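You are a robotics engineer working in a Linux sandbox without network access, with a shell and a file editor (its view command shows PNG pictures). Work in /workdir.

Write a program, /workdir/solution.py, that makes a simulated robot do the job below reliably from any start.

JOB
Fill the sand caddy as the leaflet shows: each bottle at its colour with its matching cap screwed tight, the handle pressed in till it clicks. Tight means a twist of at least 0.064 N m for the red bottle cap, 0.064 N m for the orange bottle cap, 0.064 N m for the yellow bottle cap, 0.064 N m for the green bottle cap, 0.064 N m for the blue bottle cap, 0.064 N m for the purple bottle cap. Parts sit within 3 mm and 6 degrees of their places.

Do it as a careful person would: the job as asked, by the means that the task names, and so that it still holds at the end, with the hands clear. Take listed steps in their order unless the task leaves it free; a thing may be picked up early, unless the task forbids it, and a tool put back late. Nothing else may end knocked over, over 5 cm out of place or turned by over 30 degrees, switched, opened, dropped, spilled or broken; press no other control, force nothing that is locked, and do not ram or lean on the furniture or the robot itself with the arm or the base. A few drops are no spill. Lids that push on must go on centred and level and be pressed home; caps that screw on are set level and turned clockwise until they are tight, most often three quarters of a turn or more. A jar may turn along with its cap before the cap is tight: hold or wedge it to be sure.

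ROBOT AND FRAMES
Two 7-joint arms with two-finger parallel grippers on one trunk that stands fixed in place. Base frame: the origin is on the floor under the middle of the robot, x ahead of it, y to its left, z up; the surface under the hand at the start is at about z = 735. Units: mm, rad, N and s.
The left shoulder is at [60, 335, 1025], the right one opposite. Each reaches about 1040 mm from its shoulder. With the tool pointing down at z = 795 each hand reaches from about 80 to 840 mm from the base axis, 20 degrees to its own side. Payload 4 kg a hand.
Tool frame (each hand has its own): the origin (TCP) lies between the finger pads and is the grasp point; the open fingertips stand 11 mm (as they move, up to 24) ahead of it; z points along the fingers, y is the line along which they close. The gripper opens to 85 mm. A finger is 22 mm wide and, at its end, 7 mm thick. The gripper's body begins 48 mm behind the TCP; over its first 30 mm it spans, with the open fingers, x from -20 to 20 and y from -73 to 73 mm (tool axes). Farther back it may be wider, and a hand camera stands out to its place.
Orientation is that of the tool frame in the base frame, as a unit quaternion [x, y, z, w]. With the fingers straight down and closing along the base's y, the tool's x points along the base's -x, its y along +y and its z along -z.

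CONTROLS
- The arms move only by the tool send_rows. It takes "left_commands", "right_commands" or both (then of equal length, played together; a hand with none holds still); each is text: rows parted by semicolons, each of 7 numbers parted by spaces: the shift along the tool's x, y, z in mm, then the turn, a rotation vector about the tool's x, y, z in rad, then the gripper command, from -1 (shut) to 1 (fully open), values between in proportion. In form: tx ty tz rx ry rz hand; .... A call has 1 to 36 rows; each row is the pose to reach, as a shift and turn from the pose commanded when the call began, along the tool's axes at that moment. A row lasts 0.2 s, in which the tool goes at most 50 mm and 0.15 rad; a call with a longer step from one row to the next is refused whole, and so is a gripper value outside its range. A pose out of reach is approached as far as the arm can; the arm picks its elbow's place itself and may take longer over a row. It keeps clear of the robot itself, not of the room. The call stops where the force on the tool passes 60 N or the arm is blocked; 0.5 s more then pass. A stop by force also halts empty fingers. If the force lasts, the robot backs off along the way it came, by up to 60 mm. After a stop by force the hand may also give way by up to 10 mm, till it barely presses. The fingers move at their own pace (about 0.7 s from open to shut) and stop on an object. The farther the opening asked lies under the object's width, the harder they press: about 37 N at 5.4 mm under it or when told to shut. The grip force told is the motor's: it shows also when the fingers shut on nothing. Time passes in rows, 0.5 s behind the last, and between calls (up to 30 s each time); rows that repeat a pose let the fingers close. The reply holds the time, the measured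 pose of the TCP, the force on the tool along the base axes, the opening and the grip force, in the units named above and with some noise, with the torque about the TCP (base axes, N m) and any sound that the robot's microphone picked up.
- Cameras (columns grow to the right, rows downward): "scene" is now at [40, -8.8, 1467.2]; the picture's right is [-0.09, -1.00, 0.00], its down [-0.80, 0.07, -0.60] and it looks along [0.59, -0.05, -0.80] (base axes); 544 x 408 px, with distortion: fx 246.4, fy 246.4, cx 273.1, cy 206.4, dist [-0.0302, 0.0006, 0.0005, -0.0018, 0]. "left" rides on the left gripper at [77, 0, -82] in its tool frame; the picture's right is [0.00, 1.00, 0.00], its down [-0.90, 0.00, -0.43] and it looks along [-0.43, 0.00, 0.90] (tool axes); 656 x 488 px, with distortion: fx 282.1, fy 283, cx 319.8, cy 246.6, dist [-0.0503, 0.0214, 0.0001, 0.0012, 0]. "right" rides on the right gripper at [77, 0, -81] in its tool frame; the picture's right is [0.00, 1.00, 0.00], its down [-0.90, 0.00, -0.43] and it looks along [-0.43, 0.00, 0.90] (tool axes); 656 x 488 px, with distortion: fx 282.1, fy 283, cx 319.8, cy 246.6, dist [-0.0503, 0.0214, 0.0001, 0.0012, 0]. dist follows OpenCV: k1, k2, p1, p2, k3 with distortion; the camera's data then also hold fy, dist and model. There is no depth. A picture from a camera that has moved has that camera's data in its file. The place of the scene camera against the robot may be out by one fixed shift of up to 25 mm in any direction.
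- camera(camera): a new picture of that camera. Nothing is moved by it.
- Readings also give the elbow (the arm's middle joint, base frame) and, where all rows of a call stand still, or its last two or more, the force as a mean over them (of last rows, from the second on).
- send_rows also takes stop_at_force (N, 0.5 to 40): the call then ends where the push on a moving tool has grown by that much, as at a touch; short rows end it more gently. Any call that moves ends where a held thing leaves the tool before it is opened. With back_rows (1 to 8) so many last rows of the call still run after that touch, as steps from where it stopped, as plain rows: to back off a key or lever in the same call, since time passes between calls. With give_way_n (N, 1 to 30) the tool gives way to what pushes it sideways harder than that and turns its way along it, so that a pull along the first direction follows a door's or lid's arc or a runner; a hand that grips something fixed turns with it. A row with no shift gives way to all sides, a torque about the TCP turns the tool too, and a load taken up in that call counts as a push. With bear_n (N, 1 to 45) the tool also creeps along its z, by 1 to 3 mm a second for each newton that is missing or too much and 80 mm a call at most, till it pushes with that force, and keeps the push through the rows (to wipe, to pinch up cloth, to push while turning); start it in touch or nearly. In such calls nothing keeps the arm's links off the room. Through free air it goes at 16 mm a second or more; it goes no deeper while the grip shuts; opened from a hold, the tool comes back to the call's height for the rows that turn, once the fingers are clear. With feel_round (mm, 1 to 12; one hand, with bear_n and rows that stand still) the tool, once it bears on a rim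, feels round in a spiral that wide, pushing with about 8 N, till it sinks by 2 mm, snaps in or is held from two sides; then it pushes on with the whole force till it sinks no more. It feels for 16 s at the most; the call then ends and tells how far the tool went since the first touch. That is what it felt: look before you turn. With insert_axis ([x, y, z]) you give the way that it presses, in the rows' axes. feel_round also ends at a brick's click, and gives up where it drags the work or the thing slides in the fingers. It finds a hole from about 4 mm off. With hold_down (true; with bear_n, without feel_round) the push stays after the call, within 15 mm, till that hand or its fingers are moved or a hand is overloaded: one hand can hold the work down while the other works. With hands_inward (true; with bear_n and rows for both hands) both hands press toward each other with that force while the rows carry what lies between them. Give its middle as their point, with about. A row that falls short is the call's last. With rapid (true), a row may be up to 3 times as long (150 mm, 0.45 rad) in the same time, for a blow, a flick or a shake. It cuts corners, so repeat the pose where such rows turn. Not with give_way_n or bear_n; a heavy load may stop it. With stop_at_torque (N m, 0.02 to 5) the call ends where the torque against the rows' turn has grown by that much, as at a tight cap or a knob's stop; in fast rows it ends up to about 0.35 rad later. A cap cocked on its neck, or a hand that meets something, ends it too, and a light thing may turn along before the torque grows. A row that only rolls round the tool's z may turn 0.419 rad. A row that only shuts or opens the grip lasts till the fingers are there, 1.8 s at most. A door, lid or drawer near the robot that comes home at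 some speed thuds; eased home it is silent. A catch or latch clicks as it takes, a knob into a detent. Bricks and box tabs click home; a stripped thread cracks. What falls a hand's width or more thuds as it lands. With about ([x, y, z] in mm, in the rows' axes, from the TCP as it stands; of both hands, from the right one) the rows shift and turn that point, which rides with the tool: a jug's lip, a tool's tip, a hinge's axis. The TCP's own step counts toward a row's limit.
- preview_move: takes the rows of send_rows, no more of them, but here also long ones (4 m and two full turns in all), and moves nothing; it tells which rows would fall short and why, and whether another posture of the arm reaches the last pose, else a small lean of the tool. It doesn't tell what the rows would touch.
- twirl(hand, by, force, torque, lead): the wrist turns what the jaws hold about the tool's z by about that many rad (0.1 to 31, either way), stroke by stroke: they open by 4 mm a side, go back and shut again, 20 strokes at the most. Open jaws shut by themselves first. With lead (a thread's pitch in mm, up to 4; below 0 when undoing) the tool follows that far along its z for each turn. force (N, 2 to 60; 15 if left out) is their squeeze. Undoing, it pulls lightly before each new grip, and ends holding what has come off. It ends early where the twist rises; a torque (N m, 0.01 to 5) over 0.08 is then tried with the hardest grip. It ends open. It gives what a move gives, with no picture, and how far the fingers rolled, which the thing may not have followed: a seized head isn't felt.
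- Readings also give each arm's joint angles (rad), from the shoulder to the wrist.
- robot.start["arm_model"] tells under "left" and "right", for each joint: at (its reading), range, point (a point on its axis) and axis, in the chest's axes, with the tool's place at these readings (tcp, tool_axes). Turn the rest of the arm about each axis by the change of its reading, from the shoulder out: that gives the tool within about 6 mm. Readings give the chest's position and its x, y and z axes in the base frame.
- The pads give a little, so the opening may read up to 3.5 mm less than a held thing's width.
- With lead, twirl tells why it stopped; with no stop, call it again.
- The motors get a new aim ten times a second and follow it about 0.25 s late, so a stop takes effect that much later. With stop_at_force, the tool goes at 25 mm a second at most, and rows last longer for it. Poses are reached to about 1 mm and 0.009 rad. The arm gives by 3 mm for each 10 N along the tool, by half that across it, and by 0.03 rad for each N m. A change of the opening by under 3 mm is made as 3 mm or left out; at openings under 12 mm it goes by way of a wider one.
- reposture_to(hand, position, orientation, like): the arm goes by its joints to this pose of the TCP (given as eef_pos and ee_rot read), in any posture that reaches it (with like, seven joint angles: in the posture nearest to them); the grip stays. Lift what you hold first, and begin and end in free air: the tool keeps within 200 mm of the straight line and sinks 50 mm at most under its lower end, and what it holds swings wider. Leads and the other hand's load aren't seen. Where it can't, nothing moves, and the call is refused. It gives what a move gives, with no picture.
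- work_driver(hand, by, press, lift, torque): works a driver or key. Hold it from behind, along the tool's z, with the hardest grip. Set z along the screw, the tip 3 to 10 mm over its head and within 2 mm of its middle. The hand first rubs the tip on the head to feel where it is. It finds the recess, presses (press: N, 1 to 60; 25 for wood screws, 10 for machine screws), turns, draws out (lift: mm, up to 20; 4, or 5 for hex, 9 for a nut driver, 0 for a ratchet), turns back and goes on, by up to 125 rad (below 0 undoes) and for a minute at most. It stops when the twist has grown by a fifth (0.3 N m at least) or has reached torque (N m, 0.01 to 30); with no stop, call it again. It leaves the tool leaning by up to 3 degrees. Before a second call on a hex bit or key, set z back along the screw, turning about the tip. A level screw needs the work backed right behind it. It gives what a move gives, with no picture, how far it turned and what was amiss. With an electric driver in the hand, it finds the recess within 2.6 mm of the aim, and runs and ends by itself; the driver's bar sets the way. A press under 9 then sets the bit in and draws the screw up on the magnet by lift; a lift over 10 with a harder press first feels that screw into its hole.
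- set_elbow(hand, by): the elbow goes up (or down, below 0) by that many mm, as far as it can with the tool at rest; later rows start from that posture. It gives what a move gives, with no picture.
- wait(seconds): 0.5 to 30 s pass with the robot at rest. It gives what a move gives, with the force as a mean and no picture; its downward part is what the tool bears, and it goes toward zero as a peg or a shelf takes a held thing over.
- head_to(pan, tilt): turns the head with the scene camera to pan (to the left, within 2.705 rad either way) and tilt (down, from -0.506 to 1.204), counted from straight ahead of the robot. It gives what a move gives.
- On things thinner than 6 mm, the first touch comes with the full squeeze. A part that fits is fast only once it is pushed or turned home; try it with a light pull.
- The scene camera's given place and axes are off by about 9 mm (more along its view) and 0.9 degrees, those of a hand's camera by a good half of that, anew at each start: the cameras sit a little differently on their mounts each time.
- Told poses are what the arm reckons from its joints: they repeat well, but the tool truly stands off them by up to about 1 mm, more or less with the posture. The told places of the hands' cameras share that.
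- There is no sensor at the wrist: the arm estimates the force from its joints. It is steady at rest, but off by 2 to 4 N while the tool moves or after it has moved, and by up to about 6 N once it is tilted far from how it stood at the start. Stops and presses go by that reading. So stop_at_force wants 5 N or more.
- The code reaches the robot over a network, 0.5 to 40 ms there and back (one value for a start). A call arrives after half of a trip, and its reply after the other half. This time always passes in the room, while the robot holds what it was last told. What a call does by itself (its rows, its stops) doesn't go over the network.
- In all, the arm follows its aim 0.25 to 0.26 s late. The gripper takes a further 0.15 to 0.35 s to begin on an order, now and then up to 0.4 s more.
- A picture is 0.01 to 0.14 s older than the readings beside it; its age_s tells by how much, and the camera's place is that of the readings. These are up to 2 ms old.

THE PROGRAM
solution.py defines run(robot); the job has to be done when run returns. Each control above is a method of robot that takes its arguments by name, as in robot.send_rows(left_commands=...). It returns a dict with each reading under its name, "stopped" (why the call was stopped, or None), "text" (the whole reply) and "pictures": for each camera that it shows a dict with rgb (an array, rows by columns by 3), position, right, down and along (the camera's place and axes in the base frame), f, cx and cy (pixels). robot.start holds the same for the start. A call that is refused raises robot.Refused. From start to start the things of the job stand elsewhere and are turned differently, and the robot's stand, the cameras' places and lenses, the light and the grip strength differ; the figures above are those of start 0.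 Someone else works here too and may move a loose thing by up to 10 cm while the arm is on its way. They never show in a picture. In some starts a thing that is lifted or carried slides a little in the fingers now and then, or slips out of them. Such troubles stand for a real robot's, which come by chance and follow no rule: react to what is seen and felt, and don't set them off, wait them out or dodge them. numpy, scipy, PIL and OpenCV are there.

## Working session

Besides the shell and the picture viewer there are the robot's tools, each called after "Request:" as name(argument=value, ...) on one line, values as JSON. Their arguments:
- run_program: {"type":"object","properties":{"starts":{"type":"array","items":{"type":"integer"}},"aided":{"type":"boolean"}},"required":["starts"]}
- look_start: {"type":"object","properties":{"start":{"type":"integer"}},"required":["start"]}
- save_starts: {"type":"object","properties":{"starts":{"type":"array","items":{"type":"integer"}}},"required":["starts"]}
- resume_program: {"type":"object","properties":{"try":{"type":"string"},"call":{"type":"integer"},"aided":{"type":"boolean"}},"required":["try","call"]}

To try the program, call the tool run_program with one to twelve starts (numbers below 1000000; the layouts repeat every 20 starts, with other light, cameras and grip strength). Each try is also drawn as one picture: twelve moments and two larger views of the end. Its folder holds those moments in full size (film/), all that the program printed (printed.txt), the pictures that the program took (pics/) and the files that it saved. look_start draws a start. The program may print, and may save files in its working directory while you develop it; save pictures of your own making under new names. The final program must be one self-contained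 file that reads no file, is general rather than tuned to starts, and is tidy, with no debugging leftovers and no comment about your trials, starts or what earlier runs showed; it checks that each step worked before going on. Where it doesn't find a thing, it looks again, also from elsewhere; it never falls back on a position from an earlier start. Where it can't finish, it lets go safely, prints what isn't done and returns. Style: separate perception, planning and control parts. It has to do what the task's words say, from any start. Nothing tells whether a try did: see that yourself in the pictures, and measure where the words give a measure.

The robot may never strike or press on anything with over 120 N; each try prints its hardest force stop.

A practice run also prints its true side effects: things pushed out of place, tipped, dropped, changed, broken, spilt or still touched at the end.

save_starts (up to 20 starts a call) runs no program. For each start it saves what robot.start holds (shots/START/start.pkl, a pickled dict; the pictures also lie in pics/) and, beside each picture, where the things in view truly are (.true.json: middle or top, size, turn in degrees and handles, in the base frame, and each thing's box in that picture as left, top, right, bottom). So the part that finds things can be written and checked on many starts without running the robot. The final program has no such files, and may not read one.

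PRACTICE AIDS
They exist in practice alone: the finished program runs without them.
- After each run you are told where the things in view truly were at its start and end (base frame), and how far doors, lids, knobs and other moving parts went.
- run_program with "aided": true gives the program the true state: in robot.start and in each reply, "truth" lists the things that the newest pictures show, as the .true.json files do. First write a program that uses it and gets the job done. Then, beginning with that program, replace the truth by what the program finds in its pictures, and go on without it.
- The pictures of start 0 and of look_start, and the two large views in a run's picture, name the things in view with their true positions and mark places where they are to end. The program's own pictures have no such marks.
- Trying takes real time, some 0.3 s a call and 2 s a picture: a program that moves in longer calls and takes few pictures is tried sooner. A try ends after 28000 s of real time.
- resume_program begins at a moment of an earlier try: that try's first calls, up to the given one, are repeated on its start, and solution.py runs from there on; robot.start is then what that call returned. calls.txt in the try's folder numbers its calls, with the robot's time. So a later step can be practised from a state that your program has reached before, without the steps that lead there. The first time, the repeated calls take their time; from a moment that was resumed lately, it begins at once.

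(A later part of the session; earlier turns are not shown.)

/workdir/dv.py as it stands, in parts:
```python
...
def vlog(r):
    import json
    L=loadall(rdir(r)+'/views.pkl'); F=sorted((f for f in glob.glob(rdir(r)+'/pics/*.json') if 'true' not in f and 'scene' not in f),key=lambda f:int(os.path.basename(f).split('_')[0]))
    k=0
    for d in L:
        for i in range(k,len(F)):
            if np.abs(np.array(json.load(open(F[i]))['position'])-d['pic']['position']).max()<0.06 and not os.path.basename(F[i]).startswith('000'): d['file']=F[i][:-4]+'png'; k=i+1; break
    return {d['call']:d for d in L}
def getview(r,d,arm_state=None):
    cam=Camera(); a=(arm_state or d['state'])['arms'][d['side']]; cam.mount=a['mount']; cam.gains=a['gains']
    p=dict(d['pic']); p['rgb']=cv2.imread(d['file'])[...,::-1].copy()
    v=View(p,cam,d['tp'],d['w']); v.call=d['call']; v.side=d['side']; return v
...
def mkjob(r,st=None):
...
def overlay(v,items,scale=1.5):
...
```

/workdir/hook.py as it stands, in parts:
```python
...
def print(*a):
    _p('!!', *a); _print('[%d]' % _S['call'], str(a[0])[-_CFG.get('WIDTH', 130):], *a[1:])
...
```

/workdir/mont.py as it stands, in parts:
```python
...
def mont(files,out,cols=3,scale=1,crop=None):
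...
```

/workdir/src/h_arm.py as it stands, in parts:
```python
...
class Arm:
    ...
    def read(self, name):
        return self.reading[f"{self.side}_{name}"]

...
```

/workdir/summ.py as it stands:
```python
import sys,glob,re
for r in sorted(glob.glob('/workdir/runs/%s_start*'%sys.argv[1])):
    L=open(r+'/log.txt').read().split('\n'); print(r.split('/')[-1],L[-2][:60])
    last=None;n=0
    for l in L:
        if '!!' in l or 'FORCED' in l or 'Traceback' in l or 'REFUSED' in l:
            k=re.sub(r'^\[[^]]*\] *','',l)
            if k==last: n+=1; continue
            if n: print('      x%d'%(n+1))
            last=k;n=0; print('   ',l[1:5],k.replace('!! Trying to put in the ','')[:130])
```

```bash
cd /workdir && python summ.py 018 | grep FORCED | cut -c1-70 | paste - - - - | cut -c1-240; cat > q1.py <<'E'
exec(open('dv.py').read())
ims=[]
def tr(d,n): return d['truth'].get(n)
for r,k0,name,tn in (('018_start100',95,'orange bottle','orange sand bottle'),('018_start104',400,'spoon','pink sand spoon'),('018_start107',552,'handle','carrying handle'),('018_start110',470,'spoon','pink sand spoon'),('018_start116',505,'brush','teal sand brush'),('018_start119',548,'handle','carrying handle')):
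    V=vlog(r); d=[d for k,d in V.items() if k>=k0][0]; T=tr(d,tn); print(r,d['call'],T)
    j=mkjob(r,d['state']); p=j.by[name]
    ims.append(overlay(getview(r,d),[(p.shape,p.frame)] if p.frame is not None else [],0.85))
mont(ims,'v/a.png',3)
E
OMP_NUM_THREADS=1 python q1.py
```

```text
      88 FORCED DROP orange bottle [534.6  47.3 910. ]	     909 FORCED DROP green cap [472.2 -86.7 864.8]	    1035 FORCED DROP brush [623.6 -25.5 935. ]	    1137 FORCED DROP handle [401.2   2.6 947.4]
      72 FORCED DROP red bottle [658.3  95.3 910. ]	     186 FORCED DROP orange cap [ 615.8 -309.5  861.3]	     391 FORCED DROP spoon [ 613.  -151.3  940.6]	     177 FORCED DROP orange cap [585.2 -95.6 863.4]
     320 FORCED DROP blue cap [504.6 -89.5 863.1]	     405 FORCED DROP spoon [531.4 -17.3 943.5]	     545 FORCED DROP handle [475.   66.4 985.1]	     137 FORCED DROP yellow bottle [506.4 -27.4 910.1]
     223 FORCED DROP orange cap [ 602.4 -208.7  861.9]	     432 FORCED DROP spoon [ 627.8 -130.2  938.8]	     578 FORCED DROP handle [ 624.4 -128.8  975. ]	     237 FORCED DROP green bottle [522.4  46.5 912.7]
     356 FORCED DROP blue cap [ 486.5 -133.1  864.3]	     458 FORCED DROP spoon [497.9 -95.5 944.1]	     254 FORCED DROP purple bottle [558.1 110.2 910.1]	     308 FORCED DROP green cap [582.  -96.8 865.2]
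     453 FORCED DROP funnel [ 596.3 -113.8  924.3]	     509 FORCED DROP handle [434.6  -9.9 951.7]	     358 FORCED DROP blue cap [ 577.1 -250.   863.1]	     404 FORCED DROP purple cap [ 637.8 -136.5  874.6]
     496 FORCED DROP brush [568.6  18.4 935. ]	      87 FORCED DROP orange bottle [557.2 101.6 913.3]	     127 FORCED DROP yellow bottle [601.3 -17.5 912.4]	     371 FORCED DROP brush [ 509.8 -109.9  935. ]
     529 FORCED DROP handle [438.3   6.5 963.2]			
018_start100 95 {'name': 'orange sand bottle', 'centre': [534.0, 33.0, 780.0], 'size': [34.0, 34.0, 76.0], 'yaw': -93.0, 'tilt': 55, 'foot_top_z': [745.0, 816.0]}
018_start104 401 {'name': 'pink sand spoon', 'centre': [647.0, -237.0, 747.0], 'size': [18.0, 6.0, 101.0], 'yaw': -6.0, 'tilt': 90, 'foot_top_z': [742.0, 752.0]}
018_start107 552 None
018_start110 473 {'name': 'pink sand spoon', 'centre': [433.0, -71.0, 766.0], 'size': [18.0, 6.0, 101.0], 'yaw': -83.0, 'tilt': 90, 'foot_top_z': [761.0, 771.0]}
018_start116 506 {'name': 'teal sand brush', 'centre': [575.0, -47.0, 767.0], 'size': [11.0, 11.0, 104.0], 'yaw': 121.0, 'tilt': 89, 'foot_top_z': [759.0, 775.0]}
018_start119 556 None
```

View /workdir/v/a.png

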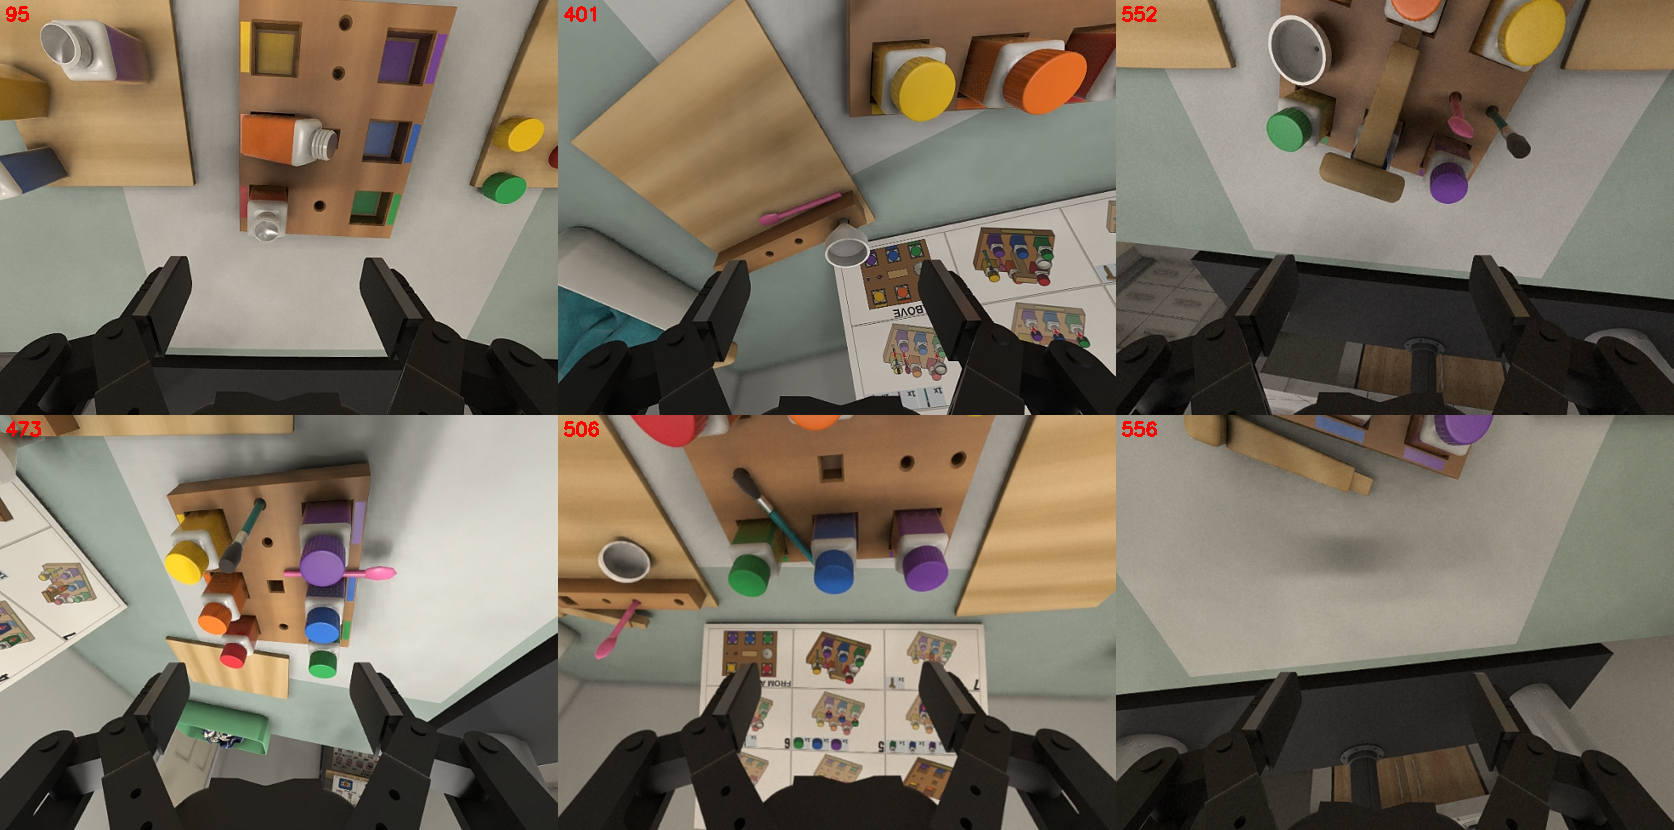

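```bash
cd /workdir; wc -l src/*.py hook.py solution.py; cat cfg.py; cat build.sh; ls runs | tail -20
```

```text
   218 src/a_geom.py
   113 src/b_parts.py
   119 src/b_things.py
   221 src/c_view.py
   187 src/d_find.py
   192 src/e_scene.py
    73 src/f_kin.py
   318 src/g_plan.py
   107 src/h_arm.py
   524 src/i_job.py
    57 src/kin.py
   145 hook.py
  2217 solution.py
  4491 total
DROPS=(2,2)
#!/bin/bash
# build.sh [devfile]  -> solution.py
cd /workdir; cat src/[a-y]_*.py > solution.py; for f in "$@"; do cat $f >> solution.py; done; python -m py_compile solution.py && wc -l solution.py
016_start78
017_start81
017_start82
017_start83
017_start86
017_start91
017_start93
017_start94
017_start95
017_start97
017_start98
017_start99
018_start100
018_start104
018_start107
018_start109
018_start110
018_start112
018_start116
018_start119
```

```bash
cd /workdir; cat src/i_job.py
```

```text
NUDGES = np.vstack([np.zeros(3), ring(1.6, count=6), apply(turn(Z, np.pi / 6), ring(3, count=6))])


class Job:
    """Fills the caddy part by part, looking before and after each step."""

    def __init__(self, robot):
        self.robot = robot
        self.scene = Scene()
        self.arms = [Arm(robot, "left"), Arm(robot, "right")]
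        self.planner = Planner(self.scene, self.arms)
        bottles, caps = self.scene.bottles, self.scene.caps
        self.order = bottles[:3] + caps[:3] + bottles[3:] + caps[3:] + self.scene.tools + [self.scene.handle]
        self.done = []

    # ---- moving about

    def travel(self, arm, target):
        if arm.aim[2, 3] > 890:
            arm.straighten(arm.aim)
        legs = self.planner.route(arm, target)
        if legs is None:
            roomier = self.planner.way_out(arm)
            if roomier is not None:
                arm.feel(roomier, 10, 10)
                legs = self.planner.route(arm, target)
        if legs is None:
            raise Setback(f"no free way for the {arm.side} arm")
        up, across, down = legs
        for leg in (up[1:], across[1:], down[1:]):
            if leg:
                arm.go(leg)

    def park(self, arm):
        if np.linalg.norm(arm.aim - arm.home) > 5:
            self.travel(arm, arm.home)

    def look_from(self, arm, spot, radius, eyes):
        """Views of a disc round a spot, from those of the camera places that the arm can get near."""
        self.park(self.planner.partner(arm))
        if not arm.part:
            arm.opening = 85
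        views = []
        for eye in eyes:
            tool = self.planner.viewpoint(arm, np.array(spot, float), radius, np.array(eye, float))
            if tool is not None:
                self.travel(arm, tool)
                views.append(arm.look())
        if not views:
            raise Setback("no place to look from")
        return views

    # ---- finding things

    def overview(self, arm):
        views = []
        for spot, eye in (((620, 260), (480, 290)), ((620, 0), (450, 60)), ((780, 100), (560, 140))):
            views += self.look_from(arm, (spot[0], spot[1] * arm.sign, 760), 220, [(eye[0], eye[1] * arm.sign, 1150)])
        return views

    def calibrate(self, arm):
        """Find where the arm's camera truly sits, from four views of the caddy with the hand turned differently."""
        scene, shoulder, mount = self.scene, arm.kinematics.shoulder, arm.camera.mount
        self.park(self.planner.partner(arm))
        arm.opening = 85
        way = (scene.caddy.frame[:3, 3] - shoulder) * (1, 1, 0)
        middle = scene.caddy.frame[:3, 3] * (1, 1, 0) - unit(way) * 0.6 * max(0, np.linalg.norm(way) - 640)
        close = []
        for swivel, x, y, z in ((2.1, -40, 40, 905), (0.7, -10, -50, 935), (-0.7, -50, -30, 905), (-2.1, 0, 40, 920)):
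            tool = plumb_tool(middle + (x, y * arm.sign, z), np.arctan2(way[1], way[0]) + swivel * arm.sign)
            while arm.kinematics.slack(tool) < 25:
                tool = pose(tool[:3, 3], rot(np.cross(unit(way), Z) * 0.03) @ tool[:3, :3])
            self.travel(arm, tool)
            close.append(arm.look())
        frames = [acquire(scene.caddy.shape, scene.caddy.frame, view)[0] for view in close]
        for _ in range(3):
            frames = [calibrate(arm.camera, close, scene.caddy.shape, frames)] * len(close)
        if min(evidence(scene.caddy.shape, frames[0], [view])[0] for view in close) < 0.62:
            arm.camera.mount = mount
            scene.find_large(scene.caddy, close[-1:], UNCALIBRATED)
            raise Setback(f"the {arm.side} camera's views of the caddy disagree")
        scene.move_caddy(on_table(frames[0]))

    def get_bearings(self):
        """Calibrate both cameras and find the fixtures."""
        scene, views = self.scene, []

        def prepare(arm):
            seen = self.overview(arm)
            arm.camera.balance(seen)
            if not any(scene.find_large(scene.caddy, [view], UNCALIBRATED) for view in (seen[1], seen[0], seen[2])):
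                raise Setback("the caddy is not to be seen")
            if scene.leaflet.frame is None:
                scene.find_large(scene.leaflet, seen)
            self.calibrate(arm)
            for view in seen:
                view.free = None
            views.extend(seen)

        for arm in self.arms:
            arm.straighten(arm.home)
        for arm in self.arms:
            self.persist(f"get the bearings of the {arm.side} camera", functools.partial(prepare, arm), 3)
        for fixture in scene.fixtures:
            scene.find_large(fixture, views)

    def take_stock(self):
        """Find all parts before anything is moved; then draw the caddy near, if need be, and calibrate on it there."""
        scene = self.scene
        self.get_bearings()
        for board, parts in ((scene.parts_board, scene.parts[6:]), (scene.bottle_board, scene.bottles)):
            if board.frame is not None:
                self.persist(f"look over the {board.name}", functools.partial(self.survey, board.frame[:3, 3], parts), 2)
        for part in scene.parts:
            with contextlib.suppress(Setback):
                self.persist(f"find the {part.name}", functools.partial(self.locate, part), 1)
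        if not self.planner.caddy_in_reach(scene.caddy.frame):
            self.persist("draw the caddy near", self.slide_caddy, 4)
            for arm in sorted(self.arms, key=lambda arm: arm.aim[2, 3]):
                self.persist(f"calibrate the {arm.side} camera", functools.partial(self.calibrate, arm), 3)

    def survey(self, spot, wanted, radius=130, floors=(TABLE_Z, TABLE_Z + BOARD)):
        """Look round a spot from several sides and bring the scene up to date; returns hints of lost parts."""
        spot = np.array([spot[0], spot[1], 770])
        arm = self.arms[int(spot[1] < 0)]
        away = np.arctan2(*(spot - arm.kinematics.shoulder)[1::-1])
        eyes = [spot + (out * np.cos(away + bearing), out * np.sin(away + bearing), up) * np.array(0.4 + radius / 220)
                for bearing, out, up in ((0, 40, 250), (1.3, 130, 225), (2.5, 150, 210), (-2.5, 150, 210), (-1.3, 130, 225))]
        views = self.look_from(arm, spot, radius, eyes)
        self.scene.refit_fixtures(views)
        return self.scene.update(views, spot, wanted, floors)

    def locate(self, part):
        """Find a lost part: where it was last, then wherever something like it showed, then all over the table."""
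        if part.frame is not None:
            return
        scene = self.scene
        boards = [scene.bottle_board, scene.parts_board][::1 if isinstance(part, Bottle) else -1]
        spots = [(thing.frame[:3, 3], 130) for thing in boards + [scene.caddy] if thing.frame is not None]
        spots += [((x, y), 150) for x in (400, 720) for y in (-440, -150, 150, 440)]
        if part.last_place is not None:
            spots = sorted(spots + [(part.last_place, 100)], key=lambda entry: np.linalg.norm(entry[0][:2] - part.last_place[:2]))
        floors = (TABLE_Z, TABLE_Z + BOARD, TABLE_Z + CADDY_TOP)
        for spot, radius in spots:
            wanted = [other for other in scene.parts if other.frame is None]
            hints = [place for other, place in self.survey(spot, wanted, radius, floors) if other is part]
            if part.frame is None and hints:
                self.survey(hints[0], wanted, 50, floors)
            if part.frame is not None:
                return
        raise Setback(f"the {part.name} is not to be seen")

    def watch_caddy(self, arm, view):
        """Follow the caddy in a view; if it has been moved, find it again and break off the step."""
        if not self.scene.track_caddy(view, arm.load(view.tool)):
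            spot = self.scene.caddy.frame[:3, 3]
            views = self.look_from(arm, spot, 180, [spot + (-90, side * 60, 370) for side in (-1, 1)])
            self.scene.find_large(self.scene.caddy, views)
            raise Setback("the caddy was not where it had been")

    # ---- handling

    def slide_caddy(self):
        """Draw the caddy to where both arms reach all of it from straight above."""
        plan = self.planner.sliding()
        if plan is None:
            return
        stance, width, goal = plan
        arm, caddy = stance.arm, self.scene.caddy
        relative = inverse(caddy.frame) @ stance.tool
        self.park(self.planner.partner(arm))
        arm.opening = stance.opening
        self.travel(arm, shift(z=STANDOFF) @ stance.tool)
        self.watch_caddy(arm, arm.look())
        arm.go([shift(z=STANDOFF / 2) @ caddy.frame @ relative])
        try:
            if arm.feel(caddy.frame @ relative, 7) > 3:
                raise Setback("the fingers did not get a hold on the caddy")
            arm.grip(0)
            if arm.grips(width):
                arm.send(straight(arm.aim, goal @ relative, 10, 0.05), stop_at_force=20)
                self.scene.move_caddy(on_table(arm.measured() @ inverse(relative)))
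        finally:
            arm.grip(stance.opening)
            arm.go([shift(z=STANDOFF) @ arm.aim])
        self.watch_caddy(arm, arm.look())

    def close_on(self, arm, part, hold, tool):
        """From the standoff, feel down to a part and grip it."""
        arm.go([tool @ shift(z=-STANDOFF + 15)])
        short = arm.feel(tool, 6)
        if short > 3.5:
            arm.go([arm.aim @ shift(z=short - STANDOFF)])
            raise Setback(f"the fingers met something on the way to the {part.name}")
        if arm.reading["stopped"]:
            arm.go([arm.aim @ shift(z=-1.5)])
            hold = hold._replace(tool=hold.tool @ shift(z=-short - 1.5))
        opening = arm.opening
        arm.grip(0)
        if not arm.grips(hold.width):
            arm.grip(opening)
            arm.go([tool @ shift(z=-STANDOFF)])
            raise Setback(f"the fingers missed the {part.name}")
        arm.part, arm.hold = part, hold

    def pick(self, part):
        self.locate(part)
        plan = self.planner.picking(part)
        if plan is None:
            part.lose()
            raise Setback(f"no way to get at the {part.name}")
        stance, hold = plan
        arm, planned = stance.arm, part.frame
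        self.park(self.planner.partner(arm))
        arm.opening = stance.opening
        self.travel(arm, stance.tool @ shift(z=-STANDOFF))
        view = arm.look()
        try:
            if not self.scene.track(part, [view]):
                raise Setback(f"the {part.name} was not where it had been")
            if not self.scene.neighbours_stayed(part, view):
                raise Setback(f"something near the {part.name} has been moved")
            tool = part.frame @ inverse(planned) @ stance.tool
            if np.linalg.norm(tool[:3, 3] - stance.tool[:3, 3]) > 5:
                return
            self.close_on(arm, part, hold, tool)
        except Setback:
            part.lose()
            raise
        self.scene.carried = part
        arm.send(straight(arm.aim, shift(z=30) @ arm.aim, 8))

    def watch_load(self, arm):
        """Take a picture and see how the held part sits between the fingers."""
        view = arm.look()
        held, _ = self.scene.in_hand(arm.part, inverse(arm.hold.tool), view)
        arm.hold = arm.hold._replace(tool=inverse(held))
        return view

    def hand_over(self, giver, relay):
        part, taker = giver.part, relay.stance.arm
        self.park(taker)
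        self.travel(giver, relay.frame @ giver.hold.tool)
        frame = self.watch_load(giver).tool @ inverse(giver.hold.tool)
        if self.planner.parting(giver.hold, relay.hold) < 3.5:
            return
        taker.opening = relay.stance.opening
        self.travel(taker, frame @ relay.hold.tool @ shift(z=-STANDOFF))
        frame = fit(part.shape, frame, [taker.look()], (1.5, 1.5, 1.5, 0.01, 0.01, 0.01), giver.body(giver.aim)[:1], (3, 2, 1.3, 1))
        self.close_on(taker, part, relay.hold, frame @ relay.hold.tool)
        giver.release(2 * round(giver.hold.width / 2 + 8))
        giver.feel(giver.aim @ shift(z=-STANDOFF - 15), 10, 10)
        self.park(giver)

    def let_go(self, arm, opening):
        """Open the hand and draw it back; the part is now where the hand had it."""
        part = arm.part
        part.move_to(arm.measured() @ inverse(arm.hold.tool))
        self.scene.carried = None
        arm.release(opening)
        arm.send(straight(arm.aim, arm.aim @ shift(z=-STANDOFF), 12))

    def lay_down(self, arm):
        part = arm.part
        stance = self.planner.laying_down(arm, part, arm.hold)
        if stance is None:
            raise Setback(f"no room to lay the {part.name} down")
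        self.travel(arm, shift(z=25) @ stance.tool)
        arm.feel(shift(z=-12) @ stance.tool, 6, 2)
        self.let_go(arm, stance.opening)
        part.lose()

    def place_of(self, part):
        """Where a part belongs; for a cap, that goes by its bottle's neck."""
        frame = self.scene.caddy.frame @ part.goal
        if isinstance(part, Cap):
            frame[:2, 3] = apply(part.bottle.frame, (0, 0, 70))[:2]
        return frame

    def line_up(self, arm, twin):
        """Look at the held part and its place; returns the tool's pose with the part at home."""
        part, before = arm.part, arm.hold.tool
        view = self.watch_load(arm)
        if angle_between(before[:3, 2], arm.hold.tool[:3, 2]) > 0.2:
            raise Setback(f"the {part.name} has turned in the hand")
        self.watch_caddy(arm, view)
        if isinstance(part, Cap):
            part.bottle.frame = fit(part.bottle.shape, part.bottle.frame, [view], (0.4, 0.4, 0, 0, 0, 0.02),
                                    self.scene.others(part.bottle) + arm.load(view.tool), (1.5, 1, 0.8))
        return self.place_of(part) @ twin @ arm.hold.tool

    @staticmethod
    def lower(arm, home):
        """Lower the held part to its place; where it meets the rim, try again a little to each side. Tells whether it went in."""
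        part = arm.part
        for nudge in NUDGES:
            target = shift(*nudge) @ home
            arm.go([shift(z=part.depth + 4) @ target])
            for force in (6, 14):
                arm.feel(shift(z=-5) @ target, force, 2)
                height = arm.measured()[2, 3] - home[2, 3]
                if height < part.slack:
                    return True
                if height > part.depth - 4:
                    break
            arm.go([shift(z=part.depth + 4) @ target])
        return False

    def set_in(self, arm, stance):
        """Carry the held part over its place, line it up by eye and lower it till it is seated."""
        part, scene = arm.part, self.scene
        twin = inverse(scene.caddy.frame @ part.goal) @ stance.tool @ inverse(arm.hold.tool)
        tallest = max([apply(other.frame, other.shape.corners)[:, 2].max() for other in scene.contents() + [scene.caddy]])
        low = part.depth + 7
        high = max(low + 15, tallest + 15 - self.place_of(part)[2, 3])
        self.park(self.planner.partner(arm))
        self.travel(arm, self.planner.rising(arm, stance.tool, stance.tool[2, 3] + high)[-1])
        home = self.line_up(arm, twin)
        arm.go(self.planner.rising(arm, shift(z=low) @ home, arm.aim[2, 3])[::-1])
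        for _ in range(3):
            home = self.line_up(arm, twin)
            miss = np.linalg.norm((arm.measured() @ inverse(arm.hold.tool))[:2, 3] - self.place_of(part)[:2, 3])
            if miss < 1.5:
                break
            arm.go([shift(z=low) @ home])
        if not self.lower(arm, home):
            self.lay_down(arm)
            raise Setback(f"the {part.name} did not go in")
        self.let_go(arm, stance.opening)
        part.placed = True

    def inspect(self, arm, part, heights=(0,)):
        """Look at a part in the caddy; returns its height over its place, starting from these guesses."""
        views = [arm.look()]
        self.watch_caddy(arm, views[0])
        place = self.place_of(part)
        if part is self.scene.spoon:
            views += self.look_from(arm, apply(place, (0, 0, 80)), 10, [apply(place, (0, 0, 225))])
        if not self.scene.fit_seated(part, place, views, heights):
            part.lose()
            raise Setback(f"the {part.name} is not in its place")
        return part.frame[2, 3] - place[2, 3]

    def reach_for(self, part, hold):
        """Bring the handier arm to the standoff over a part that is in the caddy."""
        stances = [self.planner.placing(arm, part, hold) for arm in self.arms]
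        stance = min(filter(None, stances), default=None,
                     key=lambda stance: stance.cost + np.linalg.norm(stance.arm.aim[:3, 3] - stance.tool[:3, 3]) / 200)
        if stance is None:
            raise Setback(f"no way to get at the {part.name}")
        arm = stance.arm
        self.park(self.planner.partner(arm))
        if np.linalg.norm(arm.aim[:3, 3] + (0, 0, -STANDOFF) - stance.tool[:3, 3]) > 15 or lean_of(arm.aim) > 0.1:
            arm.opening = stance.opening
            self.travel(arm, shift(z=STANDOFF) @ stance.tool)
        return arm

    def set_straight(self, part):
        """Grip a part that stands askew in its hole, and stand it straight without taking it out."""
        hold = part.holds[0]
        for _ in range(3):
            if not part.askew(self.place_of(part)):
                return
            arm = self.reach_for(part, hold)
            self.watch_caddy(arm, arm.look())
            tool = min((part.frame @ twin @ hold.tool for twin in part.twins), key=lambda tool: np.linalg.norm(tool - arm.aim))
            opening = arm.opening
            self.close_on(arm, part, hold, tool)
            upright = min((self.place_of(part) @ twin @ arm.hold.tool for twin in part.twins),
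                          key=lambda other: np.linalg.norm(rotvec(inverse(other) @ tool)))
            arm.send(straight(arm.aim, shift(z=1.5) @ upright, 2, 0.03), stop_at_force=10)
            arm.feel(shift(z=-4) @ upright, 6, 2)
            self.let_go(arm, opening)
            self.inspect(arm, part)

    def screw_on(self, cap):
        """Turn a cap till the twist rises. If that happens before it is down, it is cocked: then take it off again."""
        hold, travel = cap.holds[0], Cap.TIGHT - Cap.SET_ON
        arm = self.reach_for(cap, hold)
        height = self.inspect(arm, cap, (0, travel / 2, travel))
        tool = plumb_tool(self.place_of(cap)[:3, 3] + (0, 0, hold.tool[2, 3] + np.clip(height, travel, 0)), heading(arm.aim))
        arm.opening = 42
        arm.go([shift(z=25) @ tool])
        if arm.feel(tool, 6) > 3:
            arm.go([shift(z=STANDOFF) @ tool])
            raise Setback(f"the fingers met something on the way to the {cap.name}")
        rolled, tight = arm.twirl(20, force=10, lead=Cap.PITCH, torque=Cap.TORQUE)
        cap.rolled += rolled
        gripped = arm.aim
        arm.go([gripped @ shift(z=-STANDOFF)])
        height = self.inspect(arm, cap, (0, travel / 2, travel))
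        whole_way = cap.rolled * Cap.PITCH / (2 * np.pi) > -0.9 * travel
        if tight and height < travel + (4 if whole_way else 1.5):
            return
        if tight or cap.rolled > 35:
            self.take_off(arm, cap, gripped)
        raise Setback(f"the {cap.name} is not tight yet")

    def take_off(self, arm, cap, tool):
        """Undo a cap and keep it in the hand."""
        hold = cap.holds[0]
        arm.feel(tool, 6)
        arm.twirl(-16, force=20, lead=-Cap.PITCH)
        if arm.read("width") < hold.width + 2:
            arm.grip(0)
            arm.part, arm.hold, self.scene.carried = cap, hold, cap
            cap.placed, cap.rolled = False, 0.0
        arm.send(straight(arm.aim, shift(z=STANDOFF) @ tool, 6))

    def press_home(self, handle):
        """Push the handle down with shut fingers; it is home if it clicks or ends low enough."""
        arm = self.reach_for(handle, handle.holds[0])
        self.inspect(arm, handle, (0, 5, 10))
        home = plumb_tool(apply(self.place_of(handle), (0, 0, handle.shape.corners[:, 2].max() + tip_reach(0))), heading(arm.aim))
        arm.grip(0)
        arm.go([shift(z=16) @ home])
        arm.sounds.clear()
        arm.feel(shift(z=-14) @ home, 40, 1.2)
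        seated = "snap" in "".join(arm.sounds) or arm.measured()[2, 3] - home[2, 3] < 2.2
        arm.send(straight(arm.aim, shift(z=40) @ home, 10))
        arm.grip(60)
        self.inspect(arm, handle)
        if not seated:
            raise Setback("the handle has not clicked home")

    # ---- the whole job

    def holder(self):
        return next((arm for arm in self.arms if arm.part), None)

    def install(self, part):
        """Take a part from wherever it is now to being finished in its place."""
        for _ in range(8):
            arm = self.holder()
            if arm:
                _, step = self.planner.carrying_on(arm, part, arm.hold)
                if isinstance(step, Stance):
                    self.set_in(arm, step)
                    if not isinstance(part, Cap) and part is not self.scene.handle:
                        self.inspect(arm, part)
                elif isinstance(step, Relay):
                    self.hand_over(arm, step)
                else:
                    self.lay_down(arm)
            elif not part.placed:
                if not self.planner.caddy_in_reach(self.scene.caddy.frame):
                    self.slide_caddy()
                self.pick(part)
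            else:
                if isinstance(part, Cap):
                    self.screw_on(part)
                elif part is self.scene.handle:
                    self.press_home(part)
                elif part in self.scene.tools:
                    self.set_straight(part)
                return
        raise Setback(f"the {part.name} has been taken up too often")

    def review(self):
        """Look the filled caddy over from above and from two sides; returns the parts that are missing or askew."""
        scene = self.scene
        spot = apply(scene.caddy.frame, (0, 0, 60))
        arm = min(self.arms, key=lambda arm: np.linalg.norm(arm.aim[:3, 3] - spot))
        eyes = [apply(self.place_of(scene.spoon), (0, 0, 260))] + [spot + (-70, side * 90, 230) for side in (-1, 1)]
        views = self.look_from(arm, spot, 110, eyes)
        self.watch_caddy(arm, views[-1])
        for part in scene.contents():
            height = Cap.TIGHT - Cap.SET_ON if isinstance(part, Cap) else 0
            if not isinstance(part, Bottle) and not scene.fit_seated(part, self.place_of(part), views, (height,)):
                part.lose()
        return [part for part in self.order if not part.placed or (part in scene.tools and part.askew(self.place_of(part)))]

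    def recover(self):
        """After a setback: note a part that has left a hand, and get that hand clear."""
        for arm in self.arms:
            if arm.part and not arm.grips(arm.hold.width):
                part, opening = arm.part, arm.hold.width + 12
                arm.release(opening)
                if not self.holder():
                    part.lose(arm.measured()[:3, 3])
                    self.scene.carried = None
                arm.send(straight(arm.aim, self.planner.rising(arm, arm.aim, arm.aim[2, 3] + 50)[-1], 15))

    def persist(self, aim, step, tries):
        """Do a step, trying it again after each setback."""
        for _ in range(tries):
            try:
                return step()
            except (Setback, self.robot.Refused) as setback:
                print(f"Trying to {aim}: {setback}.")
                self.recover()
        raise Setback(f"could not {aim}")

    def withdraw(self):
        """Lay down what is still held, and take both hands out of the way."""
        if self.holder():
            self.persist("lay down what is held", lambda: self.holder() and self.lay_down(self.holder()), 2)
        for arm in sorted(self.arms, key=lambda arm: arm.aim[2, 3]):
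            self.persist(f"park the {arm.side} arm", functools.partial(self.park, arm), 2)

    def work_through(self, parts):
        self.done = [part for part in self.done if part not in parts]
        for part in parts:
            self.persist(f"put in the {part.name}", functools.partial(self.install, part), 12)
            self.done.append(part)

    def run(self):
        try:
            try:
                self.take_stock()
                self.work_through(self.order)
                self.work_through(self.persist("look the caddy over", self.review, 3))
            finally:
                self.withdraw()
        except Setback as setback:
            print(f"Gave up: {setback}.")
        missing = [part.name for part in self.order if part not in self.done]
        print(f"Not done: {', '.join(missing)}." if missing else "The caddy is filled.")


def run(robot):
    Job(robot).run()
```

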